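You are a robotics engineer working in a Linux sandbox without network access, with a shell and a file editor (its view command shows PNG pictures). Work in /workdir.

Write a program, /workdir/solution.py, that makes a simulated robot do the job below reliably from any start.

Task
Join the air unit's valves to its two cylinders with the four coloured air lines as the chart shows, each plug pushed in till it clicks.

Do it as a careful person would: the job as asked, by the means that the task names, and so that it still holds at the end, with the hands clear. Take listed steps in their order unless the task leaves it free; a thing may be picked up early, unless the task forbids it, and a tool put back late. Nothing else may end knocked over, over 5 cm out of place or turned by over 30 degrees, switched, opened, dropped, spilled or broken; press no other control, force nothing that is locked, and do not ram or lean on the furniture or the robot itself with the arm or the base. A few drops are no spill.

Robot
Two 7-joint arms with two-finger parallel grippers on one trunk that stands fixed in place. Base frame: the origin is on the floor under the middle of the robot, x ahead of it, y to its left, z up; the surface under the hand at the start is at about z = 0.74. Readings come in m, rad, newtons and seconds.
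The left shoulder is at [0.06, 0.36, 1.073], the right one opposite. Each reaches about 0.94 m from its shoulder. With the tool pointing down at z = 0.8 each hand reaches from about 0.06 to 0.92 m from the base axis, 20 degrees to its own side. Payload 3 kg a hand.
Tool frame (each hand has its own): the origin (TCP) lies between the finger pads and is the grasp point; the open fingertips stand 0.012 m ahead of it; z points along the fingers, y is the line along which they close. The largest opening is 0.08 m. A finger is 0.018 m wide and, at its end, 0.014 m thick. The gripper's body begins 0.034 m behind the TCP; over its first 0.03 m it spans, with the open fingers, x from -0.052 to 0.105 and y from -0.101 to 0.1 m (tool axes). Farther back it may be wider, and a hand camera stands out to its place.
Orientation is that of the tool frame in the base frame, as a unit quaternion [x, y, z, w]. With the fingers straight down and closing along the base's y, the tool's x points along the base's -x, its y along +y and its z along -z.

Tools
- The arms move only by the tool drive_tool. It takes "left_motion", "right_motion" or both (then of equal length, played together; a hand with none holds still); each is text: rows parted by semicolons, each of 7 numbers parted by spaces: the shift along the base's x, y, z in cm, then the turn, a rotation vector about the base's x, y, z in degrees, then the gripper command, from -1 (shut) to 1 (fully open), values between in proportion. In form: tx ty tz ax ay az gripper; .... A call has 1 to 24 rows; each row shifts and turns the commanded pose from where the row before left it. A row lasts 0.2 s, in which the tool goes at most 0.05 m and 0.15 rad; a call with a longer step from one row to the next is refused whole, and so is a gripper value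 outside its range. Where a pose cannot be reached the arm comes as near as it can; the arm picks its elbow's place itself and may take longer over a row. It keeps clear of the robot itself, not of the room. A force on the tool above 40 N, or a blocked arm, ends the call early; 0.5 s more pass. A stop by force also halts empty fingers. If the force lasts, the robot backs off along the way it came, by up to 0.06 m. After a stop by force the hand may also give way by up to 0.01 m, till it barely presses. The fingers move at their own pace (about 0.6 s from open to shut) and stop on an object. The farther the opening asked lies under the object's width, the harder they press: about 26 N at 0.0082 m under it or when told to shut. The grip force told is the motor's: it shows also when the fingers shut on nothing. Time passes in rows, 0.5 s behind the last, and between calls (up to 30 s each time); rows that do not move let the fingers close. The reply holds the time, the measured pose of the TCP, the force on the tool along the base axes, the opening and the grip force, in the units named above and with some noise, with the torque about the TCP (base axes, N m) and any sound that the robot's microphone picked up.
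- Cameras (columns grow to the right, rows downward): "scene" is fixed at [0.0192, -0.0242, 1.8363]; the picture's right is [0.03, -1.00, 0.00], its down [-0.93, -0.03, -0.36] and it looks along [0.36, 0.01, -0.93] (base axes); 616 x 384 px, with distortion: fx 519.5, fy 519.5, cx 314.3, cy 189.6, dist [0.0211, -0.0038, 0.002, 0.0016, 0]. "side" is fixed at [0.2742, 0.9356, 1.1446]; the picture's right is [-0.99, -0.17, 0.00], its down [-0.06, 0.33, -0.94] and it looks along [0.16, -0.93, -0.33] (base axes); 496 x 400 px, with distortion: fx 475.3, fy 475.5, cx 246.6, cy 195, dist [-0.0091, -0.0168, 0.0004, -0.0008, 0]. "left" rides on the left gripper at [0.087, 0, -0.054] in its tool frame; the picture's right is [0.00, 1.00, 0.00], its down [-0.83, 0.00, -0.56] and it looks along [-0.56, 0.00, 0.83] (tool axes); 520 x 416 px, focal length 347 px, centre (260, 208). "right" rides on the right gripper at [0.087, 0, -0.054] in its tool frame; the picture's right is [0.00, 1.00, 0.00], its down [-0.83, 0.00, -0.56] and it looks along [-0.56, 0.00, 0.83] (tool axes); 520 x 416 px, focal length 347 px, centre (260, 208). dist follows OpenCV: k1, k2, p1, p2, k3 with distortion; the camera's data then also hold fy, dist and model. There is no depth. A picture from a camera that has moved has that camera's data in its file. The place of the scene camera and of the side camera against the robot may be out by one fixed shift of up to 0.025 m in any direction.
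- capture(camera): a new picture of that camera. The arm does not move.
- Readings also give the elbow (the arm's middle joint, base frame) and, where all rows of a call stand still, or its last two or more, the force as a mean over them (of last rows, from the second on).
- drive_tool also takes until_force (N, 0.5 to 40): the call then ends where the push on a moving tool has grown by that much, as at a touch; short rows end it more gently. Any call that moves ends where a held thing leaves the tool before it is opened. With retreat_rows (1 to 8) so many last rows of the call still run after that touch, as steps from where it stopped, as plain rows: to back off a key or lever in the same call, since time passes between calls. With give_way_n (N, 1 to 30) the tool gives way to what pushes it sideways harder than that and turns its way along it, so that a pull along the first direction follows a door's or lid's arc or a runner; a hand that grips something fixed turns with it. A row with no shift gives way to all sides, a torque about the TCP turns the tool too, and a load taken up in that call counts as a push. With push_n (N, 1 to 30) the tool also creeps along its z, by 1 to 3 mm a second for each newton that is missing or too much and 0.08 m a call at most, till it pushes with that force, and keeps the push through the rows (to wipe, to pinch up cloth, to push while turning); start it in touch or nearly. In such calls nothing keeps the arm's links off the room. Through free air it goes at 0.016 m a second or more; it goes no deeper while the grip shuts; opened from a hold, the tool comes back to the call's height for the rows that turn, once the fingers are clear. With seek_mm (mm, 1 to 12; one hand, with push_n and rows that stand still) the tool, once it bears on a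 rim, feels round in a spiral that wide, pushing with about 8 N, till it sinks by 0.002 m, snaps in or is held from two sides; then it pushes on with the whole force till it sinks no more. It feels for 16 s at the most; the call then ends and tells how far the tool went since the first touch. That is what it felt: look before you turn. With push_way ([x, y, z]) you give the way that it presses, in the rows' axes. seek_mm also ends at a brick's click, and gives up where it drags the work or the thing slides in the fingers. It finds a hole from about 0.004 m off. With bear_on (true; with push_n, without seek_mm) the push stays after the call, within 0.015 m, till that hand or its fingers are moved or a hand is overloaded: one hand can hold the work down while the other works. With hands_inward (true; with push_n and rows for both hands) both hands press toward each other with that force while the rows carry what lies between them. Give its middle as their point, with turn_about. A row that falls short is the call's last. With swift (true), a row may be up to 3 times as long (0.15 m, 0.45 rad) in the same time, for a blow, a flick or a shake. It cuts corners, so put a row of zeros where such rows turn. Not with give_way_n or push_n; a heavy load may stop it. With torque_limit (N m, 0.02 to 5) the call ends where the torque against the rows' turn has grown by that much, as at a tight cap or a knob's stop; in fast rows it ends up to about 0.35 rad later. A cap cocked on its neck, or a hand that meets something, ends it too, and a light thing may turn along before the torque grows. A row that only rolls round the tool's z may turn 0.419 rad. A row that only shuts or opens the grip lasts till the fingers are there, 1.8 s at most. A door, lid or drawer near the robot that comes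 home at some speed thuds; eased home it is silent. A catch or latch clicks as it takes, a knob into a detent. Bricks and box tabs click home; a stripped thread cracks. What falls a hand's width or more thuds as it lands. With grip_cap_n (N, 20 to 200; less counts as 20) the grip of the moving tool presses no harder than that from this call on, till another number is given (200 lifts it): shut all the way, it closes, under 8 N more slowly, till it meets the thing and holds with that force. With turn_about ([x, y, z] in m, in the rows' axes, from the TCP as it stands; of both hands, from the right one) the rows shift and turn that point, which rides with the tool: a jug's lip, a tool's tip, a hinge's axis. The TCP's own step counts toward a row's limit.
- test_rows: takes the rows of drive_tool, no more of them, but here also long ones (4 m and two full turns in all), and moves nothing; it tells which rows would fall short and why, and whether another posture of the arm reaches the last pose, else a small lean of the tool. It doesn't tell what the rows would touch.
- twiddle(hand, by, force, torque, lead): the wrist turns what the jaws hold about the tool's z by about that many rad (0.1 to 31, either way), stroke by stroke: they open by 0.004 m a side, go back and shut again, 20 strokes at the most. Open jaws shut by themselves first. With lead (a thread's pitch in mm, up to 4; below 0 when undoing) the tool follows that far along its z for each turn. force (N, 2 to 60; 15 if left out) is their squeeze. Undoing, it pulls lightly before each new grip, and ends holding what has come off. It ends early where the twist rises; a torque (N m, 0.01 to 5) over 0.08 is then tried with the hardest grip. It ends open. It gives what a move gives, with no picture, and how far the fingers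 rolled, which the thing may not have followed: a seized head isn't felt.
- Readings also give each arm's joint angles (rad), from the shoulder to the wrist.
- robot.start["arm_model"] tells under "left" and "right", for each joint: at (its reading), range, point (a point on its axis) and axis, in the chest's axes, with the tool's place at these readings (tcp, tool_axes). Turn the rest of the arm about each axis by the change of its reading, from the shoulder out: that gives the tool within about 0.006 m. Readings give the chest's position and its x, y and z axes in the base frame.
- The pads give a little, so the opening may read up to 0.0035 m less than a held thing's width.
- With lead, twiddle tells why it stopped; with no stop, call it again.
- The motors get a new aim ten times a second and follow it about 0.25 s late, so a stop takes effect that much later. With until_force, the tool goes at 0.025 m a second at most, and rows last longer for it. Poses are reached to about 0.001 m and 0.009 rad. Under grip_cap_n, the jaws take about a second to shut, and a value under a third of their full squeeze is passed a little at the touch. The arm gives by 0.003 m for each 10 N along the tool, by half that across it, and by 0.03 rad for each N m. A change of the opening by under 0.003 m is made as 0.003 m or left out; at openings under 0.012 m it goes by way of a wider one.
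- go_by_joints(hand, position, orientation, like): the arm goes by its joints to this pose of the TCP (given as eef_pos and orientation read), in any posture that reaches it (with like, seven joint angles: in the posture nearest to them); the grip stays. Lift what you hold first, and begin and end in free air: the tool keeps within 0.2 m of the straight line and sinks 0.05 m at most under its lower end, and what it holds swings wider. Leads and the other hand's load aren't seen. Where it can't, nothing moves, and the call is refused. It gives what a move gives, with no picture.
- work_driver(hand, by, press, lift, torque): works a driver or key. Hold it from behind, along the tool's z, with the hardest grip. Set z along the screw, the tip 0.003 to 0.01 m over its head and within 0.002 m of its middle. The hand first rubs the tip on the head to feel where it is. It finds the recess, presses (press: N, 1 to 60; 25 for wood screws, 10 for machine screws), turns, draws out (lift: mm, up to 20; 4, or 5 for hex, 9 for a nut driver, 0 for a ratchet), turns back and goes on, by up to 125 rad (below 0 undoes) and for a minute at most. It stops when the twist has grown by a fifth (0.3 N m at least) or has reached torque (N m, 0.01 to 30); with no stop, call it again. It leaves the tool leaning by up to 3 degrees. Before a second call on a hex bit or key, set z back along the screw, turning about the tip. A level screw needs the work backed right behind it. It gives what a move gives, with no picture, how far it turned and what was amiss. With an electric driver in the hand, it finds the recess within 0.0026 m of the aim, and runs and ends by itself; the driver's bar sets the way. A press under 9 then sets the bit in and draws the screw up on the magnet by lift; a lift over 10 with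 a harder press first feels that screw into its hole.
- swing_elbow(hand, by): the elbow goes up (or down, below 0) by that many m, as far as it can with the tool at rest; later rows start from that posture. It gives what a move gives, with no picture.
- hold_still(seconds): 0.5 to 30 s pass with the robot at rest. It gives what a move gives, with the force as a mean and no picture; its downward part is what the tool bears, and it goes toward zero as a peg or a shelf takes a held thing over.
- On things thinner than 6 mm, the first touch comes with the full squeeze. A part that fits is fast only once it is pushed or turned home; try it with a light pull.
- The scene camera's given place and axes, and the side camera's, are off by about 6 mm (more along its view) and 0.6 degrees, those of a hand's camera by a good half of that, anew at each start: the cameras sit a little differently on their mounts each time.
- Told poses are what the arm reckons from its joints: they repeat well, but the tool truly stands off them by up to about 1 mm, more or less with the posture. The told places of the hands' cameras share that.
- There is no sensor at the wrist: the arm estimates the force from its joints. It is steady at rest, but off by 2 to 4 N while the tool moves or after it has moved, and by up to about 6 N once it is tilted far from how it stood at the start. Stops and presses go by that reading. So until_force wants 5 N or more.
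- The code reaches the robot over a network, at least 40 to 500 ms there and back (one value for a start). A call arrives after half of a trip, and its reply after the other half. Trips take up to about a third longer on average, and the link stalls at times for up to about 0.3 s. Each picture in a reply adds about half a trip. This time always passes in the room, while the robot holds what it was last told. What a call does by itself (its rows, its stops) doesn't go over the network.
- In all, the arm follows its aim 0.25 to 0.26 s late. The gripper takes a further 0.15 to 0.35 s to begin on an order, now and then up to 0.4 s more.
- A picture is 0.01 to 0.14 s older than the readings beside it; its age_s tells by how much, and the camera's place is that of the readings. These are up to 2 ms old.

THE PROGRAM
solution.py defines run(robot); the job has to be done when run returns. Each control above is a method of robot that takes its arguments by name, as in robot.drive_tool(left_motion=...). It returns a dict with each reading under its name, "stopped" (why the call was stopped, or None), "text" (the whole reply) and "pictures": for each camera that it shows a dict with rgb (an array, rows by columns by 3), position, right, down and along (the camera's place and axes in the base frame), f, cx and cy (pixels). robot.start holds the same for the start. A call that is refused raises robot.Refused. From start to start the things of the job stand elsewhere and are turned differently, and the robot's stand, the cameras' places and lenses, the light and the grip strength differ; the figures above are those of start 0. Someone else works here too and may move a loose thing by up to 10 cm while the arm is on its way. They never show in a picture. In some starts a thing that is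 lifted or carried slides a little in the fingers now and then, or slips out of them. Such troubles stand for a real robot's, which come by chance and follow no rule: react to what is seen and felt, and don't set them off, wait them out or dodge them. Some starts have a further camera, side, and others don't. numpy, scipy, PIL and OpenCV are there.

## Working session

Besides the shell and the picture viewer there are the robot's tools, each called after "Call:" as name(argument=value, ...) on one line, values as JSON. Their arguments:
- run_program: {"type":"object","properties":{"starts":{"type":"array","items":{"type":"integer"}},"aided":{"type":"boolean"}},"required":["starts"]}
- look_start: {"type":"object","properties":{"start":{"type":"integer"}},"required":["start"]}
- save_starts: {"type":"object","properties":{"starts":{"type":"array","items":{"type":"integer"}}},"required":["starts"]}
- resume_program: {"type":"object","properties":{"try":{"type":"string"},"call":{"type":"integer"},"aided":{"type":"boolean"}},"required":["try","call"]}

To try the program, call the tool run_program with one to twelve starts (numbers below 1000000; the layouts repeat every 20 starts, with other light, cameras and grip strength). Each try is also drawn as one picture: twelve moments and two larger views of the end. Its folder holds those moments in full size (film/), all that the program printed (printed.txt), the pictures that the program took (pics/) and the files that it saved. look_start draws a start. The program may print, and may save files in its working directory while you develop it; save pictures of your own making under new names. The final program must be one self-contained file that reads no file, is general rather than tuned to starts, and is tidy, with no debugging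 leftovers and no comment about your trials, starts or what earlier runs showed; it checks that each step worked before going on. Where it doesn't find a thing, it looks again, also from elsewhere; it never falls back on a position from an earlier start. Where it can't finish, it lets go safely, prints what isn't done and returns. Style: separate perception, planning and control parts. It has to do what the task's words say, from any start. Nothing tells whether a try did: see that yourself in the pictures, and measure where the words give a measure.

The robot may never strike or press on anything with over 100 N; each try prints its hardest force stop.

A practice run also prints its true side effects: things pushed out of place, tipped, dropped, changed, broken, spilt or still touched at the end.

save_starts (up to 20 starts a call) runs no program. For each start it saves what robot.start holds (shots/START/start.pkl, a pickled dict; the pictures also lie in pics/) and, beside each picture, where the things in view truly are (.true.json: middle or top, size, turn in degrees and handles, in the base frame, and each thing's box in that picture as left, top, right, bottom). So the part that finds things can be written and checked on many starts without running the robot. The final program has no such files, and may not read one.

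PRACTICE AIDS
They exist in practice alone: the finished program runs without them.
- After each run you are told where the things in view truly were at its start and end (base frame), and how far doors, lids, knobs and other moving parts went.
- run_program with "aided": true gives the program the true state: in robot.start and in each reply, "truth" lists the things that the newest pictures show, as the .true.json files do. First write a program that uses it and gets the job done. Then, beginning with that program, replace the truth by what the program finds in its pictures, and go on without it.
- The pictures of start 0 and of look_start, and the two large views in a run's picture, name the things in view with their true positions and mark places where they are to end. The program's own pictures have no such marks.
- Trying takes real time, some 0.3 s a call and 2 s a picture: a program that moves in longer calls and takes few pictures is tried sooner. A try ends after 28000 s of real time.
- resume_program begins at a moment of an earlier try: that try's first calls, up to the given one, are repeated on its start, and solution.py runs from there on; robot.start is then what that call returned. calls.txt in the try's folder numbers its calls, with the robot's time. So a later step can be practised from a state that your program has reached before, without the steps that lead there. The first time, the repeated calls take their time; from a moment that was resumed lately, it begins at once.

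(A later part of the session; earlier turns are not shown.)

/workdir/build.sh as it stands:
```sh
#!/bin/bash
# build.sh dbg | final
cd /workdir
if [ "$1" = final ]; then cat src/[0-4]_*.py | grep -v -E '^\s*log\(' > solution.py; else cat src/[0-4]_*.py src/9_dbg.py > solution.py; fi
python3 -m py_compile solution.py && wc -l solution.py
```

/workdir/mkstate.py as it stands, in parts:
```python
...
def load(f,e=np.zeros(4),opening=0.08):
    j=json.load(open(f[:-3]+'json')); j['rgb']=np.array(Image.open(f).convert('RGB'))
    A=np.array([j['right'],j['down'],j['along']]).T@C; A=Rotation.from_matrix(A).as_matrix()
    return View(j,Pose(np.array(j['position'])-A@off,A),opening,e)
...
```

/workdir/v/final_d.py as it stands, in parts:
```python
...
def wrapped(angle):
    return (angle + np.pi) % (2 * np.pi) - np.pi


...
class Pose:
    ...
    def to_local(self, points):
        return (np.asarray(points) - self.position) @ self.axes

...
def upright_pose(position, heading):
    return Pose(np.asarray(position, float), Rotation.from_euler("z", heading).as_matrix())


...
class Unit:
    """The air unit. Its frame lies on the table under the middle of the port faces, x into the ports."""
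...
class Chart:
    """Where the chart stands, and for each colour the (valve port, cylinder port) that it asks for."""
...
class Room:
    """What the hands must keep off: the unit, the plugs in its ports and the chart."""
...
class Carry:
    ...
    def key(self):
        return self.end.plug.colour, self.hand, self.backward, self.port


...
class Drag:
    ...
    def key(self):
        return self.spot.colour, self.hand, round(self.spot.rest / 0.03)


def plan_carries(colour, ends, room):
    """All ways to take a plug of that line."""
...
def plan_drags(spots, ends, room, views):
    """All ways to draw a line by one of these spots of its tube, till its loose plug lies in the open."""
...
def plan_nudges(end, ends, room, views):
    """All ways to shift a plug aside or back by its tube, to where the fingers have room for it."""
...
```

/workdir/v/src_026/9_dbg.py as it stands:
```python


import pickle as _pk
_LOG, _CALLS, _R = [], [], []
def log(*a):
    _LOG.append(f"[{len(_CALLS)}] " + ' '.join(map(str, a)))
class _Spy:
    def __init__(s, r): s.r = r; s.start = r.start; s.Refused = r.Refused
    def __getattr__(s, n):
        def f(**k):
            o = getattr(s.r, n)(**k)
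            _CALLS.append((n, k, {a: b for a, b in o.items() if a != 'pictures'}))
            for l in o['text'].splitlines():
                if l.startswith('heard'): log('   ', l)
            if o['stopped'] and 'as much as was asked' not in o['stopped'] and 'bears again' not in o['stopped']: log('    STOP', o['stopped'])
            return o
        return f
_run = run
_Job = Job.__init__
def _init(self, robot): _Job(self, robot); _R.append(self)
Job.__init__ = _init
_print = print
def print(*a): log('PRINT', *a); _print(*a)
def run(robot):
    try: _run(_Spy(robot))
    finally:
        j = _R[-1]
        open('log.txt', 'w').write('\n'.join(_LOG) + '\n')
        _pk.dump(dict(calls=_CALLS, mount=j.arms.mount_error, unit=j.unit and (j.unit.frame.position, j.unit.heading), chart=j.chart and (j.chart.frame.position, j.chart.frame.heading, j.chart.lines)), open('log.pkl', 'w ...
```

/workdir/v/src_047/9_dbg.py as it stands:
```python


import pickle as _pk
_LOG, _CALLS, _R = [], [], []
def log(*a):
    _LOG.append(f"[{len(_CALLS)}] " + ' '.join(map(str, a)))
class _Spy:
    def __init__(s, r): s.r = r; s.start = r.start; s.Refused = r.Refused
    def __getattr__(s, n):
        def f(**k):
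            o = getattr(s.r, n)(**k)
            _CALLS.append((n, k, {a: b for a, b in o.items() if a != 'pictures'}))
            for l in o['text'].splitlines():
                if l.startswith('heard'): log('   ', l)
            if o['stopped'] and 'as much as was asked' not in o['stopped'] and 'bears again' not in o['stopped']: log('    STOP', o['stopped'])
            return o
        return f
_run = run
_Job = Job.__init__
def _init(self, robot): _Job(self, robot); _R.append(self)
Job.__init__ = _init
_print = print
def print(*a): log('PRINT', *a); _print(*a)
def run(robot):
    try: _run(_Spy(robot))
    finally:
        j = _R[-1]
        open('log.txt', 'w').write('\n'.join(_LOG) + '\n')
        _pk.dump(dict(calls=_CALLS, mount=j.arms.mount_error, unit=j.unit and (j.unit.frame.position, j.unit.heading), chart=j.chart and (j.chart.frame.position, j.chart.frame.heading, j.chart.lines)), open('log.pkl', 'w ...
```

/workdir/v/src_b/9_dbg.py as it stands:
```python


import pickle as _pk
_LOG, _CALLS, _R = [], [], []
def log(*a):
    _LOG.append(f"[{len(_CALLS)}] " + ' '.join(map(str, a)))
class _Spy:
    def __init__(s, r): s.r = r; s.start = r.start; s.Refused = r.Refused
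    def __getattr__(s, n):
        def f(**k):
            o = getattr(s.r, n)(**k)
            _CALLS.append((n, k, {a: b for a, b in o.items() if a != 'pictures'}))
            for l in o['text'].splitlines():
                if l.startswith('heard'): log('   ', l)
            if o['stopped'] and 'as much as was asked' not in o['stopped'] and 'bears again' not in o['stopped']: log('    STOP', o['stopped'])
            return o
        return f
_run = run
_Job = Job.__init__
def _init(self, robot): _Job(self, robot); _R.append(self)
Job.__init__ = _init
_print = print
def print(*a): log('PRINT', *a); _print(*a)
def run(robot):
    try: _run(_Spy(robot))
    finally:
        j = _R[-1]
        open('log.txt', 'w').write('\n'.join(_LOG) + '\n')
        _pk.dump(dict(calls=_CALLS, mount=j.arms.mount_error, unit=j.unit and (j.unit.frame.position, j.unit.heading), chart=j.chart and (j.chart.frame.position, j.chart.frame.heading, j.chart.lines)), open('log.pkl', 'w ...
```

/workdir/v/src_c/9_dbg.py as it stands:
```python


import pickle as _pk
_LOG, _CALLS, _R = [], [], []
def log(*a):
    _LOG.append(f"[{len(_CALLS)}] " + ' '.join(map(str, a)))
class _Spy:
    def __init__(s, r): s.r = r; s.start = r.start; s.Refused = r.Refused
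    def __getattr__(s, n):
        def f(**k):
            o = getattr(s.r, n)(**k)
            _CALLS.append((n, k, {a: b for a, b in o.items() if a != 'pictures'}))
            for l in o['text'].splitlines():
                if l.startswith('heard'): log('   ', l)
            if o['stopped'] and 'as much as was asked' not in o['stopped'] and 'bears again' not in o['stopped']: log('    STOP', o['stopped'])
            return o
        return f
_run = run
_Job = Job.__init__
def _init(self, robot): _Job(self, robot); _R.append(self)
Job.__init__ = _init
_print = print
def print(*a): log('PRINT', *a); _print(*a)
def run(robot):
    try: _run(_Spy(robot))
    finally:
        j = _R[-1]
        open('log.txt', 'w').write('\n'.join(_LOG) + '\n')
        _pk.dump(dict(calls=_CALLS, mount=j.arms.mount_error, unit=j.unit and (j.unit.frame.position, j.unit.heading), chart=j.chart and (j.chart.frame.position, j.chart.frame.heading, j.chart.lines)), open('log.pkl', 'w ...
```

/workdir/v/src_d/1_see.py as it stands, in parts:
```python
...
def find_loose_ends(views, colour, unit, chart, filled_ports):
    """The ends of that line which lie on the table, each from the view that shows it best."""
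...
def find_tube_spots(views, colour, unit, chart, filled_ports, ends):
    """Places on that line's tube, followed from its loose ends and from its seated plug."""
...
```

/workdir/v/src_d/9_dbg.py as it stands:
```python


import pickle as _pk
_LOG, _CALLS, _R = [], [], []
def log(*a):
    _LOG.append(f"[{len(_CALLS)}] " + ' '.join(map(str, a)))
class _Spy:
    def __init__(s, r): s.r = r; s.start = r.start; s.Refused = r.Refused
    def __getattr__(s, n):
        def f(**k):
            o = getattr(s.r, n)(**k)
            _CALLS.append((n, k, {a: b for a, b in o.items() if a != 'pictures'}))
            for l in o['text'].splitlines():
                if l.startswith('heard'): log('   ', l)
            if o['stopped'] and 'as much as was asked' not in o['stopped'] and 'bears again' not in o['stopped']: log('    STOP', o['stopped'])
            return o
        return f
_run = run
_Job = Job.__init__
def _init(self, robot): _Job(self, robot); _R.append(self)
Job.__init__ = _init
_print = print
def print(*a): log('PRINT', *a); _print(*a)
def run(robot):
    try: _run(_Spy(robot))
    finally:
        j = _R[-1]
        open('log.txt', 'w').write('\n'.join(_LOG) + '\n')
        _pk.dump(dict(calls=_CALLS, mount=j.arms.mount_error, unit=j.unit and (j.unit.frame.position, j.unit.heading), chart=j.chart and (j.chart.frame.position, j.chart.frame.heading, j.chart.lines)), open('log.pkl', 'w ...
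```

View /workdir/v/a.png

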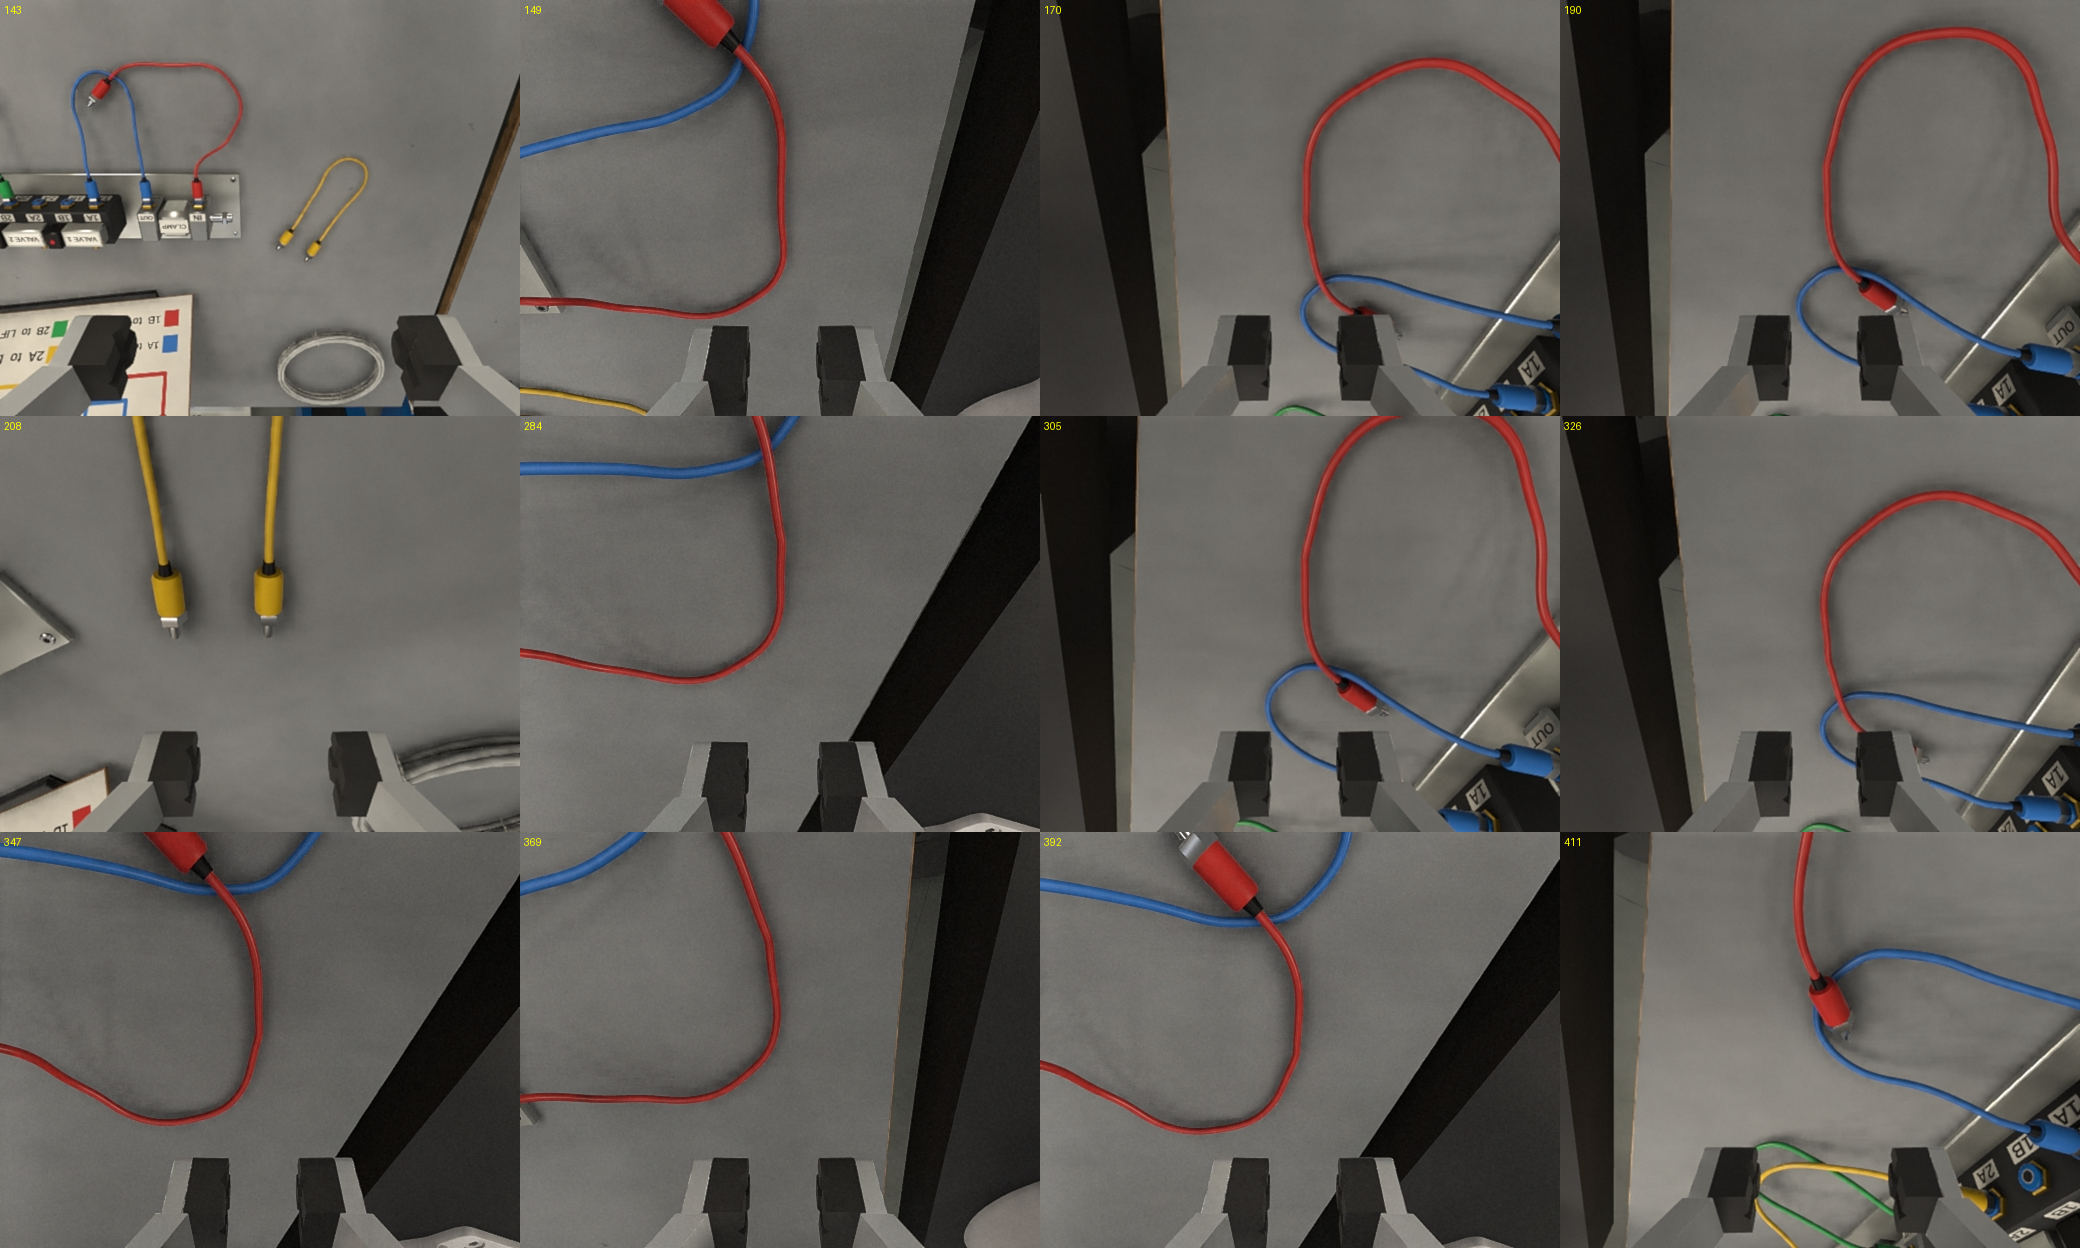

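```bash
cd /workdir && cat mkstate.py rep.py; cat runs/053_start718/pics/$(ls runs/053_start718/pics | grep json | sed -n 20p)
```

```text
"""mkstate.py RUNDIR : rebuilds log.pkl (mount, unit, chart) from the pictures of a final-build run"""
from dev import *
import sys
R=Run('runs/022_start220'); p=R.picture(1); T=tool_of(R.reading(3) if 0 else R.calls[3][2],'left'); p=R.picture(4)
C=np.array([p['right'],p['down'],p['along']])@T.axes; off=T.to_local(p['position'])
def load(f,e=np.zeros(4),opening=0.08):
    j=json.load(open(f[:-3]+'json')); j['rgb']=np.array(Image.open(f).convert('RGB'))
    A=np.array([j['right'],j['down'],j['along']]).T@C; A=Rotation.from_matrix(A).as_matrix()
    return View(j,Pose(np.array(j['position'])-A@off,A),opening,e)
if __name__=='__main__':
    d=sys.argv[1]; A=[f for f in sorted(glob.glob(d+'/pics/*.png')) if not os.path.basename(f).startswith('000')]; P=lambda n:A[{'001':0,'002':1,'004':2,'005':3,'008':4,'009':5,'011':6}[n[:3]]]
    E={'left':find_mount_error([load(P('001_left')),load(P('004_left'))]),'right':find_mount_error([load(P('002_right')),load(P('005_right'))])}
    u=find_unit([load(P('004_left'),E['left']),load(P('005_right'),E['right'])]); V=[load(P('008_left'),E['left']),load(P('009_right'),E['right'])]
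    u=refine_unit(u,V,0.012)[0]; u=steadied_depth(refine_unit(u,V,0.004)[0],V); c=read_chart(load(P('011_left'),E['left']),u.table)
    pickle.dump(dict(mount=E,unit=(u.frame.position,u.heading),chart=(c.frame.position,c.frame.heading,c.lines)),open(d+'/log.pkl','wb')); print(E,u.frame.position,c.lines)
"""rep.py RUN: short report per start."""
import sys,glob,re,json,pickle,numpy as np
for d in sorted(glob.glob('runs/%03d_*'%int(sys.argv[1])),key=lambda d:int(d.split('start')[1])):
    L=open(d+'/log.txt').read().splitlines(); s=int(d.split('start')[1])
    c=lambda k:sum(k in l for l in L)
    gaps=[float(x) for l in L if '] gap' in l for x in re.findall(r'-?\d+\.\d*',l)]
    print(f"== {s} (layout {s%20}) grasps {c('] grasp')} snaps {c('heard: snap')} push30 {c('pushed 30')} surveys {c('] ends')}/{c('] moves')} gaps {min(gaps,default=0)}..{max(gaps,default=0)} unseen {sum(l.endswith('[]') and '] gap' in l for l in L)}")
    for l in L:
        if 'PRINT' in l or 'STOP' in l or ('heard' in l and 'snap' not in l): print('   ',l[:170])
{"position": [0.2959, -0.1889, 0.8583], "right": [0.0034, 1.0, 0.0025], "down": [0.7649, -0.0042, 0.6441], "along": [0.6441, -0.0002, -0.7649], "f": 346.8, "cx": 260.0, "cy": 208.0, "age_s": 0.101}
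```

```bash
cd /workdir && cat src/1_see.py | sed -n 1,555p | grep -n "^def \|^class " ; sed -n '/^def find_loose_ends/,/^def find_held_plug/p' src/1_see.py
```

```text
5:def white_balanced(rgb):
18:def sample(image, pixels):
22:def ramp(value, low, high):
26:class View:
88:def blobs(mask):
96:def pad_outline(opening):
109:def pad_edges(view):
120:def find_mount_error(views):
158:def match_row(points, offsets, tolerance):
179:def port_rings(view):
188:def find_unit(views):
203:def find_port_hole(view, unit, index, reach):
226:def refine_unit(unit, views, reach):
248:def steadied_depth(unit, views):
257:def read_chart(view, table):
283:def plug_frame(plug):
288:def plug_part_points(part):
293:class PlugPicture:
327:def fit_plug(plug, picture, freedoms=((0.002, 0, 0, 0), (0, 0.002, 0, 0), (0, 0, 0, 0.2))):
350:def tail_evidence(view, plug):
362:def hidden_by_chart(view, chart, point):
368:def find_plugs(view, colour, height, chart):
394:def refine_pitch(view, plug):
404:def find_held_plug(view, expected):
427:def plug_in_port(unit, port, colour, gap=0.0):
432:def find_port_gap(view, unit, port, colour):
447:def trace_tube(view, plug, table):
466:def lies_under(view, colour, points, other_colour, other_points):
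476:def litter(view, points, plug=None, colours=tuple(HUES)):
487:def cover(views, point, colour):
496:def find_loose_ends(views, colour, unit, chart, filled_ports):
519:def tube_evidence(views, colour, points, blur):
525:def spots_along(views, view, colour, points, unit, from_loose_end):
539:def find_tube_spots(views, colour, unit, chart, filled_ports, ends):
549:def refine_tube_spot(spot, views):
def find_loose_ends(views, colour, unit, chart, filled_ports):
    """The ends of that line which lie on the table, each from the view that shows it best."""
    height, sightings = unit.table + PLUG_RADIUS, []
    seated = [plug_in_port(unit, port, colour).centre for port in filled_ports.intersection(chart.lines[colour])]
    for view in views:
        for plug in find_plugs(view, colour, height, chart):
            on_table = unit.frame.to_local(plug.centre)[0] > -TABLE_DEPTH
            if on_table and all(np.linalg.norm(plug.centre - view.at_height(view.project(centre), height)) > 0.015
                                and np.linalg.norm(plug.centre - centre) < TUBE_LENGTH + 0.05 for centre in seated):
                sightings.append((view, plug))
    distinct = []
    for view, plug in sorted(sightings, key=lambda s: np.linalg.norm(s[1].centre - s[0].position)):
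        if all(view is seen_in or np.linalg.norm(plug.centre - other.centre) > 0.013 for seen_in, other in distinct):
            distinct.append((view, plug))
    ends = []
    for view, plug in distinct:
        tube, turn = trace_tube(view, plug, unit.table)
        offsets = [plug_frame(plug).to_local(other.centre)[1] for _, other in distinct if other is not plug]
        curl = -turn / np.pi if len(tube) >= 30 or not offsets else offsets[0] / 0.03
        ends.append(LooseEnd(plug, view, tube, float(np.clip(curl, -1, 1)), cover(views, plug.centre, colour)))
    return ends


def tube_evidence(views, colour, points, blur):
    """For each view, how surely it shows a tube of that colour at each of these points."""
    return np.array([sample(cv2.GaussianBlur(view.tint(colour) * view.clear, (0, 0), blur), view.project(points))
                     for view in views])


def spots_along(views, view, colour, points, unit, from_loose_end):
    """Places on a tube that was traced in that view, each at the height where the other views show it too."""
    spots, heights = [], np.arange(0, 0.1, 0.002)
    for index in range(3, len(points) - 1, 2):
        x, _, z = unit.frame.to_local(points[index])
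        if x > 0.012 - TABLE_DEPTH and z < 2 * TUBE_RADIUS:
            way = (points[index + 1] - points[index - 1]) * (-1 if from_loose_end else 1)
            rest = (index * TRACE_STEP if from_loose_end else TUBE_LENGTH - index * TRACE_STEP) - PLUG_TAIL
            sight = view.at_height(view.project(points[index]), points[index][2] + heights[:, None])
            point = sight[np.argmax(tube_evidence(views, colour, sight, 1.5).sum(0) - 3 * heights)]
            spots.append(TubeSpot(colour, point, np.arctan2(way[1], way[0]), rest, view))
    return spots


def find_tube_spots(views, colour, unit, chart, filled_ports, ends):
    """Places on that line's tube, followed from its loose ends and from its seated plug."""
    spots = [spot for end in ends for spot in spots_along(views, end.view, colour, end.tube, unit, True)]
    for port in filled_ports.intersection(chart.lines[colour]):
        traces = [(view, trace_tube(view, plug_in_port(unit, port, colour), unit.table)[0]) for view in views]
        view, points = max(traces, key=lambda trace: len(trace[1]))
        spots += spots_along(views, view, colour, points, unit, False)
    return spots


def refine_tube_spot(spot, views):
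    """That spot as two close views from side by side show it; None if they show no tube there."""
    offsets = grid(np.arange(-0.03, 0.0301, 0.001), np.arange(-0.02, PORT_HEIGHT, 0.001))
    points = spot.point + offsets @ [direction(spot.heading + np.pi / 2), UP]
    tints = tube_evidence(views, spot.colour, points, 3).min(0)
    best = np.argmax(tints - 6 * np.linalg.norm(offsets, axis=1))
    return replace(spot, point=points[best]) if tints[best] > 0.3 else None
```

```bash
cd /workdir && python3 mkstate.py runs/053_start718 && cat > t46.py <<'E'
from mkstate import *
d='runs/053_start718'
L=pickle.load(open(d+'/log.pkl','rb')); E=L['mount']; unit=Unit(upright_pose(*L['unit'])); chart=Chart(upright_pose(*L['chart'][:2]),L['chart'][2])
calls=[l.split() for l in open(d+'/calls.txt')]
caps=[int(c[0]) for c in calls if c[3]=='capture']
F=sorted((f for f in glob.glob(d+'/pics/*.png') if not f.split('/')[-1].startswith('000')),key=lambda f:int(f.split('/')[-1].split('_')[0]))
P=dict(zip(caps,F))
V=lambda n:load(P[n],E['left' if 'left' in P[n] else 'right'])
np.set_printoptions(precision=3,suppress=True)
print('unit',unit.frame.position)
for n in (143,165,185,205,278,300,320,341,363,385,408):
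    views=[V(n),V(n+1)]; filled={0,1,2,5,6}|({4,7} if n>270 else set())
    room=Room(unit,chart,filled); ends={c:find_loose_ends(views,c,unit,chart,filled) for c in ('red','yellow') if c=='red' or n<270}
    for e in ends['red']:
        print(n,unit.frame.to_local(e.plug.centre),round(np.degrees(e.plug.heading)),'cover',round(e.cover,3),len(e.tube))
    C=plan_carries('red',ends,room); print('   carries',[(c.key[1:],round(c.cost,1),round(c.grasp.cost,1)) for c in C])
    spots=find_tube_spots(views,'red',unit,chart,filled,ends['red'])
    D=plan_drags(spots,ends,room,views); N=[x for e in ends['red'] for x in plan_nudges(e,ends,room,views)]
    for nm,X in (('drags',D),('nudges',N)):
        print('  ',nm,[(m.key[1:],round(m.cost,1),unit.frame.to_local(m.start.position)[:2],unit.frame.to_local(m.end.position)[:2],round(np.degrees(wrapped(m.end.heading-m.start.heading)))) for m in sorted(X,key=lambda m:m.cost)[:2]])
E
python3 t46.py; sed -n '/^def litter/,/^def find_loose_ends/p' src/1_see.py
```

```text
{'left': array([ 0.00346734, -0.00131771, -0.00146936,  0.00218308]), 'right': array([ 0.00166987, -0.00099969,  0.00349678,  0.00276377])} [ 0.44241941 -0.06105456  0.73898422] {'red': (3, 0), 'yellow': (4, 7), 'green': (5, 6), 'blue': (2, 1)}
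unit [ 0.442 -0.061  0.739]
143 [-0.14   0.083  0.007] -47 cover 0.094 42
   carries [(('left', False, None), np.float64(18.2), np.float64(2.0)), (('left', False, 3), np.float64(9.4), np.float64(2.0)), (('left', True, None), np.float64(19.7), np.float64(1.9)), (('right', False, None), np.float64(20.0), np.float64(2.4)), (('right', False, 3), np.float64(11.0), np.float64(2.4)), (('right', True, None), np.float64(18.2), np.float64(1.9))]
   drags [(('right', 3), np.float64(2.0), array([-0.166,  0.16 ]), array([-0.195,  0.074]), 29), (('right', 3), np.float64(2.2), array([-0.165,  0.174]), array([-0.191,  0.091]), 20)]
   nudges [(('left', 3), np.float64(3.5), array([-0.167,  0.154]), array([-0.227,  0.156]), 0), (('left', 3), np.float64(3.5), array([-0.167,  0.154]), array([-0.211,  0.113]), 0)]
165 [-0.113  0.073  0.007] -28 cover 0.093 42
   carries [(('left', False, None), np.float64(16.2), np.float64(0.0)), (('left', False, 3), np.float64(7.4), np.float64(0.0)), (('left', True, None), np.float64(22.7), np.float64(6.5)), (('right', False, None), np.float64(16.3), np.float64(0.0)), (('right', False, 3), np.float64(7.3), np.float64(0.0)), (('right', True, None), np.float64(22.9), np.float64(6.5))]
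   drags [(('left', 4), np.float64(2.4), array([-0.173,  0.17 ]), array([-0.136,  0.246]), -8), (('left', 4), np.float64(2.5), array([-0.175,  0.176]), array([-0.139,  0.246]), 0)]
   nudges [(('left', 3), np.float64(7.5), array([-0.163,  0.129]), array([-0.192,  0.076]), 0), (('right', 3), np.float64(7.7), array([-0.163,  0.129]), array([-0.192,  0.076]), 0)]
185 [-0.114  0.121  0.007] -30 cover 0.086 42
   carries [(('left', False, None), np.float64(18.0), np.float64(2.3)), (('left', False, 3), np.float64(9.3), np.float64(2.3)), (('left', True, None), np.float64(24.6), np.float64(9.0)), (('right', False, None), np.float64(18.2), np.float64(2.3)), (('right', False, 3), np.float64(9.2), np.float64(2.3)), (('right', True, None), np.float64(24.8), np.float64(9.0))]
   drags [(('left', 3), np.float64(1.8), array([-0.164,  0.187]), array([-0.165,  0.074]), 13), (('left', 3), np.float64(1.9), array([-0.161,  0.181]), array([-0.164,  0.079]), 9)]
   nudges [(('left', 3), np.float64(2.9), array([-0.161,  0.181]), array([-0.131,  0.232]), 0), (('right', 3), np.float64(3.4), array([-0.161,  0.181]), array([-0.131,  0.232]), 0)]
205 [-0.105  0.064  0.007] -30 cover 0.094 42
   carries [(('left', False, None), np.float64(17.7), np.float64(1.4)), (('left', False, 3), np.float64(8.9), np.float64(1.4)), (('left', True, None), np.float64(23.8), np.float64(7.5)), (('right', False, None), np.float64(17.7), np.float64(1.4)), (('right', False, 3), np.float64(8.8), np.float64(1.4)), (('right', True, None), np.float64(23.9), np.float64(7.5))]
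   drags [(('left', 4), np.float64(2.4), array([-0.168,  0.161]), array([-0.136,  0.246]), -10), (('left', 4), np.float64(2.5), array([-0.169,  0.168]), array([-0.139,  0.246]), -8)]
   nudges [(('left', 3), np.float64(6.5), array([-0.156,  0.121]), array([-0.186,  0.069]), 0), (('right', 3), np.float64(6.6), array([-0.156,  0.121]), array([-0.186,  0.069]), 0)]
278 [-0.105  0.064  0.007] -29 cover 0.101 42
   carries [(('left', False, None), np.float64(18.1), np.float64(1.4)), (('left', False, 3), np.float64(9.3), np.float64(1.4)), (('left', True, None), np.float64(24.3), np.float64(7.6)), (('right', False, None), np.float64(18.2), np.float64(1.4)), (('right', False, 3), np.float64(9.2), np.float64(1.4)), (('right', True, None), np.float64(24.4), np.float64(7.6))]
   drags [(('left', 4), np.float64(2.4), array([-0.168,  0.161]), array([-0.136,  0.246]), -6), (('left', 4), np.float64(2.5), array([-0.169,  0.168]), array([-0.139,  0.246]), -8)]
   nudges [(('left', 3), np.float64(6.7), array([-0.156,  0.121]), array([-0.185,  0.069]), 0), (('right', 3), np.float64(6.9), array([-0.156,  0.121]), array([-0.185,  0.069]), 0)]
300 [-0.111  0.119  0.007] -28 cover 0.085 42
   carries [(('left', False, None), np.float64(17.3), np.float64(1.7)), (('left', False, 3), np.float64(8.5), np.float64(1.7)), (('left', True, None), np.float64(24.0), np.float64(8.5)), (('right', False, None), np.float64(17.5), np.float64(1.7)), (('right', False, 3), np.float64(8.5), np.float64(1.7)), (('right', True, None), np.float64(24.3), np.float64(8.5))]
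   drags [(('left', 3), np.float64(1.8), array([-0.162,  0.185]), array([-0.165,  0.074]), 9), (('left', 3), np.float64(1.9), array([-0.159,  0.178]), array([-0.164,  0.079]), 5)]
   nudges [(('left', 3), np.float64(2.9), array([-0.159,  0.178]), array([-0.131,  0.231]), 0), (('right', 3), np.float64(3.4), array([-0.159,  0.178]), array([-0.131,  0.231]), 0)]
320 [-0.105  0.06   0.007] -26 cover 0.1 42
   carries [(('left', False, None), np.float64(18.4), np.float64(1.7)), (('left', False, 3), np.float64(9.5), np.float64(1.7)), (('left', True, None), np.float64(24.9), np.float64(8.2)), (('right', False, None), np.float64(18.4), np.float64(1.7)), (('right', False, 3), np.float64(9.4), np.float64(1.7)), (('right', True, None), np.float64(25.0), np.float64(8.2))]
   drags [(('left', 4), np.float64(2.4), array([-0.168,  0.156]), array([-0.136,  0.246]), -10), (('left', 4), np.float64(2.5), array([-0.17 ,  0.162]), array([-0.139,  0.246]), -8)]
   nudges [(('left', 3), np.float64(5.8), array([-0.156,  0.116]), array([-0.183,  0.062]), 0), (('right', 3), np.float64(5.9), array([-0.156,  0.116]), array([-0.183,  0.062]), 0)]
341 [-0.109  0.113  0.007] -30 cover 0.075 42
   carries [(('left', False, None), np.float64(17.2), np.float64(2.3)), (('left', False, 3), np.float64(8.4), np.float64(2.3)), (('left', True, None), np.float64(23.7), np.float64(8.8)), (('right', False, None), np.float64(17.4), np.float64(2.3)), (('right', False, 3), np.float64(8.4), np.float64(2.3)), (('right', True, None), np.float64(23.9), np.float64(8.8))]
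   drags [(('left', 3), np.float64(1.8), array([-0.16 ,  0.179]), array([-0.195,  0.074]), 9), (('left', 3), np.float64(1.8), array([-0.157,  0.172]), array([-0.194,  0.079]), 9)]
   nudges [(('left', 3), np.float64(4.6), array([-0.157,  0.172]), array([-0.127,  0.224]), 0), (('right', 3), np.float64(5.0), array([-0.157,  0.172]), array([-0.127,  0.224]), 0)]
363 [-0.137  0.072  0.007] -37 cover 0.101 42
   carries [(('left', False, None), np.float64(19.1), np.float64(2.3)), (('left', False, 3), np.float64(10.3), np.float64(2.3)), (('left', True, None), np.float64(19.2), np.float64(2.3)), (('right', False, None), np.float64(20.5), np.float64(2.3)), (('right', False, 3), np.float64(11.5), np.float64(2.3)), (('right', True, None), np.float64(19.2), np.float64(2.3))]
   drags [(('right', 3), np.float64(2.1), array([-0.18 ,  0.142]), array([-0.165,  0.224]), 13), (('left', 3), np.float64(2.2), array([-0.18 ,  0.142]), array([-0.165,  0.224]), 13)]
   nudges [(('left', 2), np.float64(4.4), array([-0.176,  0.122]), array([-0.235,  0.114]), 0), (('left', 2), np.float64(4.4), array([-0.176,  0.122]), array([-0.212,  0.074]), 0)]
385 [-0.12   0.112  0.007] -29 cover 0.078 42
   carries [(('left', False, None), np.float64(17.8), np.float64(2.7)), (('left', False, 3), np.float64(9.1), np.float64(2.7)), (('left', True, None), np.float64(24.5), np.float64(9.3)), (('right', False, None), np.float64(18.0), np.float64(2.7)), (('right', False, 3), np.float64(9.0), np.float64(2.7)), (('right', True, None), np.float64(24.6), np.float64(9.3))]
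   drags [(('left', 2), np.float64(1.8), array([-0.166,  0.164]), array([-0.195,  0.057]), 16), (('left', 3), np.float64(1.8), array([-0.17 ,  0.178]), array([-0.195,  0.074]), 13)]
   nudges [(('left', 3), np.float64(4.9), array([-0.168,  0.171]), array([-0.139,  0.223]), 0), (('right', 3), np.float64(5.4), array([-0.168,  0.171]), array([-0.139,  0.223]), 0)]
408 [-0.155  0.073  0.007] -45 cover 0.085 42
   carries [(('left', False, None), np.float64(16.1), np.float64(0.5)), (('left', False, 3), np.float64(7.4), np.float64(0.5)), (('left', True, None), np.float64(17.2), np.float64(0.5)), (('right', False, None), np.float64(18.5), np.float64(1.6)), (('right', False, 3), np.float64(9.5), np.float64(1.6)), (('right', True, None), np.float64(16.2), np.float64(0.5))]
   drags [(('left', 2), np.float64(1.5), array([-0.188,  0.136]), array([-0.165,  0.207]), 26), (('left', 2), np.float64(1.6), array([-0.186,  0.128]), array([-0.165,  0.212]), 25)]
   nudges [(('left', 2), np.float64(2.9), array([-0.185,  0.114]), array([-0.227,  0.072]), 0), (('left', 1), np.float64(3.0), array([-0.18 ,  0.101]), array([-0.222,  0.059]), 0)]
def litter(view, points, plug=None, colours=tuple(HUES)):
    """The share of these points of the table where a line of those colours lies, apart from that plug."""
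    counted = view.clear.copy()
    if plug:
        body = view.project(plug_frame(plug).to_base(1.2 * plug_part_points(PLUG_BODY)))
        cv2.fillConvexPoly(counted, cv2.convexHull(np.rint(body).astype(np.int32)), 0)
    pixels = view.project(points)
    tints = np.max([sample(view.tint(colour), pixels) for colour in colours], axis=0)
    return float(np.mean(tints * sample(counted, pixels)))


def cover(views, point, colour):
    """The share of the space over that point which lines of other colours cross, at a height where all views agree."""
    disc = grid(np.linspace(-0.021, 0.021, 15), np.linspace(-0.021, 0.021, 15), [0.0])
    disc = point + disc[np.linalg.norm(disc, axis=1) < 0.022]
    shares = [[litter(view, layer, colours=set(HUES) - {colour}) for view in views if view.shows(layer).all()]
              for layer in disc + np.outer(np.arange(0.014, 0.07, 0.007), UP)[:, None]]
    return max(min(seen, default=0.0) for seen in shares)


def find_loose_ends(views, colour, unit, chart, filled_ports):
```

```bash
cd /workdir && cat > solution.py <<'E'
def run(robot):
    print("\n".join(l for l in robot.start["text"].splitlines() if "chest" not in l and "elbow" not in l))
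    print(robot.start["stopped"])
E
```

```text
(no output)
```

Call:
resume_program(try="053_start718", call=289)

```text
start 718: the program ran to its end; ended at 617 s after 0 calls; force stops 2, the hardest at 40 N; side effects: au red tube is still touched; picture: runs/054_start718/film.png
truly, at the start (base frame, m): blue air line middle [0.493, -0.343, 0.743]; blue tube plug middle [0.592, -0.333, 0.747], turned -103.0 degrees; blue tube plug middle [0.583, -0.375, 0.747], turned -103.0 degrees; red air line middle [0.536, 0.229, 0.745]; red tube plug middle [0.612, 0.227, 0.747], turned -77.0 degrees; red tube plug middle [0.622, 0.184, 0.747], turned -77.0 degrees; yellow air line middle [0.459, 0.326, 0.743]; yellow tube plug middle [0.554, 0.302, 0.747], turned -117.0 degrees; yellow tube plug middle [0.534, 0.263, 0.747], turned -117.0 degrees; green air line middle [0.431, -0.409, 0.743]; green tube plug middle [0.528, -0.419, 0.747], turned -109.0 degrees; green tube plug middle [0.514, -0.461, 0.747], turned -109.0 degrees; air line chart middle [0.745, -0.098, 0.875], turned -82.0 degrees
truly, at the end (base frame, m): blue air line middle [0.341, 0.024, 0.76]; blue tube plug middle [0.431, 0.068, 0.782], turned -90.0 degrees; blue tube plug middle [0.431, -0.003, 0.782], turned -90.0 degrees; red air line middle [0.318, 0.115, 0.752]; red tube plug middle [0.431, 0.136, 0.782], turned -90.0 degrees; red tube plug middle [0.345, 0.001, 0.747], turned -120.0 degrees; yellow air line middle [0.347, -0.167, 0.765]; yellow tube plug middle [0.431, -0.079, 0.782], turned -90.0 degrees; yellow tube plug middle [0.431, -0.256, 0.781], turned -90.0 degrees; green air line middle [0.34, -0.152, 0.76]; green tube plug middle [0.431, -0.117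, 0.782], turned -90.0 degrees; green tube plug middle [0.431, -0.188, 0.782], turned -90.0 degrees
time: 616.8
left_eef_pos: [0.3225, 0.4595, 1.1089]
left_orientation: [0.0, 1.0, 0.002, 0.004]
left_contact_force: [-1.6, 2.6, 0.6]
left_mean force: [-1.76, 2.44, 0.56]
left_wrist_torque: [-0.07, -0.15, -0.04]
left_opening: 0.0798
left_finger_force: 0.0
left_joint angles: [0.848, -1.443, -0.763, 2.655, -0.787, 1.791, 0.508]
right_eef_pos: [0.2746, 0.1083, 0.7528]
right_orientation: [0.79, -0.613, 0.001, 0.004]
right_contact_force: [-1.1, 1.0, -0.5]
right_mean force: [-1.37, 0.28, 3.41]
right_wrist_torque: [0.09, -0.1, 0.12]
right_opening: 0.0028
right_finger_force: 26.7
right_joint angles: [0.616, 0.614, 0.442, 2.251, -0.667, 0.412, -0.211]
right joints allow a turn about the tool's z of: [3.491, -3.665]
stops so far: 2, the hardest at 40 N
stopped in row 1 (right hand): the force on the tool passed its limit at 40 N (the readings are from after the stop); the commanded pose is now the measured one
stopped in row 1 (right hand): the force on the tool passed its limit at 40 N (the readings are from after the stop); the commanded pose is now the measured one
```

```bash
cd /workdir && ./build.sh dbg
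```

```text
1685 solution.py
```

Call:
run_program(starts=[713,716,745,752,706,718], aided=true)

```text
start 713: the program ran to its end; ended at 726 s after 328 calls; force stops 0; side effects: none; picture: runs/055_start713/film.png
truly, at the start (base frame, m): blue air line middle [0.329, -0.346, 0.743]; blue tube plug middle [0.427, -0.344, 0.747], turned -102.0 degrees; blue tube plug middle [0.417, -0.387, 0.747], turned -102.0 degrees; red air line middle [0.384, 0.263, 0.743]; red tube plug middle [0.466, 0.317, 0.747], turned -70.0 degrees; red tube plug middle [0.481, 0.275, 0.747], turned -70.0 degrees; yellow air line middle [0.526, 0.173, 0.743]; yellow tube plug middle [0.621, 0.196, 0.747], turned -89.0 degrees; yellow tube plug middle [0.621, 0.152, 0.747], turned -89.0 degrees; green air line middle [0.526, -0.518, 0.743]; green tube plug middle [0.622, -0.5, 0.747], turned -93.0 degrees; green tube plug middle [0.619, -0.544, 0.747], turned -93.0 degrees; air line chart middle [0.756, -0.143, 0.875], turned -103.0 degrees
truly, at the end (base frame, m): blue air line middle [0.391, -0.016, 0.761]; blue tube plug middle [0.481, 0.018, 0.782], turned -90.0 degrees; blue tube plug middle [0.481, -0.053, 0.782], turned -90.0 degrees; red air line middle [0.397, -0.004, 0.765]; red tube plug middle [0.481, 0.086, 0.782], turned -90.0 degrees; red tube plug middle [0.481, -0.091, 0.782], turned -90.0 degrees; yellow air line middle [0.398, -0.218, 0.765]; yellow tube plug middle [0.481, -0.129, 0.782], turned -90.0 degrees; yellow tube plug middle [0.481, -0.306, 0.782], turned -90.0 degrees; green air line middle [0.391, -0.207, 0.76]; green tube plug middle [0.481, -0.167, 0.782], turned -90.0 degrees; green tube plug middle [0.481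, -0.238, 0.782], turned -90.0 degrees
Setback: the fingers are 0.0000 m apart, which is not a tube's width
Setback: the fingers are 0.0000 m apart, which is not a tube's width
Setback: the fingers are 0.0000 m apart, which is not a tube's width
All four lines are joined as the chart shows.

start 716: the program ran to its end; ended at 667 s after 292 calls; force stops 0; side effects: none; picture: runs/055_start716/film.png
truly, at the start (base frame, m): blue air line middle [0.559, -0.272, 0.743]; blue tube plug middle [0.634, -0.209, 0.747], turned -63.0 degrees; blue tube plug middle [0.654, -0.248, 0.747], turned -63.0 degrees; red air line middle [0.514, 0.524, 0.743]; red tube plug middle [0.612, 0.523, 0.747], turned -103.0 degrees; red tube plug middle [0.602, 0.48, 0.747], turned -103.0 degrees; yellow air line middle [0.357, 0.418, 0.743]; yellow tube plug middle [0.455, 0.406, 0.747], turned -110.0 degrees; yellow tube plug middle [0.439, 0.364, 0.747], turned -110.0 degrees; green air line middle [0.353, -0.345, 0.743]; green tube plug middle [0.448, -0.321, 0.747], turned -89.0 degrees; green tube plug middle [0.449, -0.365, 0.747], turned -89.0 degrees; air line chart middle [0.773, 0.134, 0.875], turned -82.0 degrees
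truly, at the end (base frame, m): blue air line middle [0.391, 0.18, 0.761]; blue tube plug middle [0.482, 0.218, 0.782], turned -90.0 degrees; blue tube plug middle [0.482, 0.147, 0.782], turned -90.0 degrees; red air line middle [0.398, 0.197, 0.766]; red tube plug middle [0.482, 0.286, 0.782], turned -90.0 degrees; red tube plug middle [0.482, 0.109, 0.782], turned -90.0 degrees; yellow air line middle [0.398, -0.017, 0.765]; yellow tube plug middle [0.482, 0.071, 0.782], turned -90.0 degrees; yellow tube plug middle [0.481, -0.106, 0.782], turned -90.0 degrees; green air line middle [0.39, -0.004, 0.761]; green tube plug middle [0.482, 0.033, 0.782], turned -90.0 degrees; green tube plug middle [0.481, -0.038, 0.782], turned -90.0 degrees
Setback: the yellow plug has slid between the fingers
Setback: the blue plug has slid between the fingers
Setback: the left hand ended 0.033 m short (no stop was told)
All four lines are joined as the chart shows.

start 745: the program ran to its end; ended at 555 s after 243 calls; force stops 0; side effects: none; picture: runs/055_start745/film.png
truly, at the start (base frame, m): blue air line middle [0.509, -0.15, 0.746]; blue tube plug middle [0.605, -0.125, 0.747], turned -93.0 degrees; blue tube plug middle [0.603, -0.169, 0.747], turned -93.0 degrees; red air line middle [0.415, 0.501, 0.743]; red tube plug middle [0.496, 0.555, 0.747], turned -69.0 degrees; red tube plug middle [0.512, 0.514, 0.747], turned -69.0 degrees; yellow air line middle [0.312, 0.431, 0.743]; yellow tube plug middle [0.409, 0.442, 0.747], turned -96.0 degrees; yellow tube plug middle [0.404, 0.398, 0.747], turned -96.0 degrees; green air line middle [0.501, -0.325, 0.743]; green tube plug middle [0.579, -0.266, 0.747], turned -66.0 degrees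; green tube plug middle [0.597, -0.307, 0.747], turned -66.0 degrees; air line chart middle [0.742, 0.121, 0.875], turned -93.0 degrees
truly, at the end (base frame, m): blue air line middle [0.341, 0.174, 0.762]; blue tube plug middle [0.431, 0.218, 0.781], turned -91.0 degrees; blue tube plug middle [0.432, 0.147, 0.782], turned -90.0 degrees; red air line middle [0.349, 0.198, 0.761]; red tube plug middle [0.432, 0.286, 0.782], turned -90.0 degrees; red tube plug middle [0.431, 0.109, 0.782], turned -91.0 degrees; yellow air line middle [0.347, -0.018, 0.765]; yellow tube plug middle [0.432, 0.071, 0.782], turned -90.0 degrees; yellow tube plug middle [0.431, -0.106, 0.782], turned -91.0 degrees; green air line middle [0.34, -0.001, 0.761]; green tube plug middle [0.431, 0.033, 0.782], turned -90.0 degrees; green tube plug middle [0.431, -0.038, 0.782], turned -90.0 degrees
All four lines are joined as the chart shows.

start 752: the program ran to its end; ended at 516 s after 222 calls; force stops 0; side effects: none; picture: runs/055_start752/film.png
truly, at the start (base frame, m): blue air line middle [0.301, -0.396, 0.743]; blue tube plug middle [0.391, -0.36, 0.747], turned -81.0 degrees; blue tube plug middle [0.398, -0.403, 0.747], turned -81.0 degrees; red air line middle [0.397, 0.307, 0.743]; red tube plug middle [0.473, 0.369, 0.747], turned -64.0 degrees; red tube plug middle [0.492, 0.33, 0.747], turned -64.0 degrees; yellow air line middle [0.507, 0.186, 0.747]; yellow tube plug middle [0.589, 0.231, 0.747], turned -67.0 degrees; yellow tube plug middle [0.607, 0.19, 0.747], turned -67.0 degrees; green air line middle [0.501, -0.528, 0.743]; green tube plug middle [0.564, -0.454, 0.747], turned -54.0 degrees; green tube plug middle [0.59, -0.489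, 0.747], turned -54.0 degrees; air line chart middle [0.728, -0.097, 0.875], turned -84.0 degrees
truly, at the end (base frame, m): blue air line middle [0.341, 0.03, 0.761]; blue tube plug middle [0.432, 0.068, 0.782], turned -90.0 degrees; blue tube plug middle [0.431, -0.003, 0.782], turned -90.0 degrees; red air line middle [0.348, 0.047, 0.766]; red tube plug middle [0.432, 0.136, 0.782], turned -90.0 degrees; red tube plug middle [0.431, -0.041, 0.782], turned -90.0 degrees; yellow air line middle [0.348, -0.163, 0.767]; yellow tube plug middle [0.431, -0.079, 0.782], turned -90.0 degrees; yellow tube plug middle [0.431, -0.256, 0.782], turned -90.0 degrees; green air line middle [0.34, -0.15, 0.761]; green tube plug middle [0.431, -0.117, 0.782], turned -90.0 degrees; green tube plug middle [0.431, -0.188, 0.782], turned -90.0 degrees
All four lines are joined as the chart shows.

start 706: the program ran to its end; ended at 605 s after 261 calls; force stops 0; side effects: none; picture: runs/055_start706/film.png
truly, at the start (base frame, m): blue air line middle [0.454, -0.204, 0.743]; blue tube plug middle [0.548, -0.229, 0.747], turned -118.0 degrees; blue tube plug middle [0.528, -0.268, 0.747], turned -118.0 degrees; red air line middle [0.515, 0.421, 0.743]; red tube plug middle [0.578, 0.495, 0.747], turned -53.0 degrees; red tube plug middle [0.605, 0.46, 0.747], turned -53.0 degrees; yellow air line middle [0.665, 0.351, 0.743]; yellow tube plug middle [0.763, 0.35, 0.747], turned -103.0 degrees; yellow tube plug middle [0.753, 0.307, 0.747], turned -103.0 degrees; green air line middle [0.622, -0.291, 0.743]; green tube plug middle [0.716, -0.267, 0.747], turned -89.0 degrees; green tube plug middle [0.717, -0.31, 0.747], turned -89.0 degrees
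truly, at the end (base frame, m): blue air line middle [0.491, 0.135, 0.761]; blue tube plug middle [0.582, 0.168, 0.782], turned -90.0 degrees; blue tube plug middle [0.582, 0.097, 0.782], turned -90.0 degrees; red air line middle [0.498, 0.145, 0.766]; red tube plug middle [0.581, 0.236, 0.782], turned -91.0 degrees; red tube plug middle [0.581, 0.059, 0.782], turned -90.0 degrees; yellow air line middle [0.498, -0.068, 0.765]; yellow tube plug middle [0.581, 0.021, 0.782], turned -90.0 degrees; yellow tube plug middle [0.581, -0.156, 0.782], turned -90.0 degrees; green air line middle [0.49, -0.055, 0.76]; green tube plug middle [0.581, -0.017, 0.782], turned -90.0 degrees; green tube plug middle [0.581, -0.088, 0.782], turned -90.0 degrees
Setback: the right hand ended 0.120 m short (stopped in row 9 (right hand): the held thing left the tool; the commanded pose is now the measured one)
Setback: the red plug has slid between the fingers
All four lines are joined as the chart shows.

start 718: the program ran to its end; ended at 1723 s after 804 calls; force stops 3, the hardest at 40 N; side effects: none; picture: runs/055_start718/film.png
truly, at the start (base frame, m): blue air line middle [0.493, -0.343, 0.743]; blue tube plug middle [0.592, -0.333, 0.747], turned -103.0 degrees; blue tube plug middle [0.583, -0.375, 0.747], turned -103.0 degrees; red air line middle [0.536, 0.229, 0.745]; red tube plug middle [0.612, 0.227, 0.747], turned -77.0 degrees; red tube plug middle [0.622, 0.184, 0.747], turned -77.0 degrees; yellow air line middle [0.459, 0.326, 0.743]; yellow tube plug middle [0.554, 0.302, 0.747], turned -117.0 degrees; yellow tube plug middle [0.534, 0.263, 0.747], turned -117.0 degrees; green air line middle [0.431, -0.409, 0.743]; green tube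 plug middle [0.528, -0.419, 0.747], turned -109.0 degrees; green tube plug middle [0.514, -0.461, 0.747], turned -109.0 degrees; air line chart middle [0.745, -0.098, 0.875], turned -82.0 degrees
truly, at the end (base frame, m): blue air line middle [0.385, -0.005, 0.763]; blue tube plug middle [0.431, 0.068, 0.782], turned -90.0 degrees; blue tube plug middle [0.431, -0.003, 0.782], turned -89.0 degrees; red air line middle [0.353, 0.062, 0.761]; red tube plug middle [0.431, 0.136, 0.782], turned -90.0 degrees; red tube plug middle [0.432, -0.041, 0.782], turned -90.0 degrees; yellow air line middle [0.347, -0.167, 0.765]; yellow tube plug middle [0.431, -0.079, 0.782], turned -90.0 degrees; yellow tube plug middle [0.431, -0.256, 0.782], turned -90.0 degrees; green air line middle [0.341, -0.149, 0.76]; green tube plug middle [0.431, -0.117, 0.782], turned -90.0 degrees; green tube plug middle [0.431, -0.188, 0.782], turned -90.0 degrees
Setback: from close by, the red plug is not where it can be taken
Setback: from close by, the red plug is not where it can be taken
Setback: from close by, the red plug is not where it can be taken
Setback: the left hand ended 0.056 m short (stopped in row 2 (left hand): the held thing left the tool; the commanded pose is now the measured one)
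Setback: from close by, the red plug is not where it can be taken
Setback: from close by, the red plug is not where it can be taken
Setback: the right hand ended 0.032 m short (stopped in row 8 (right hand): the held thing left the tool; the commanded pose is now the measured one)
Setback: the red plug has slid between the fingers
Setback: the fingers are 0.0129 m apart, which is not a tube's width
All four lines are joined as the chart shows.
```

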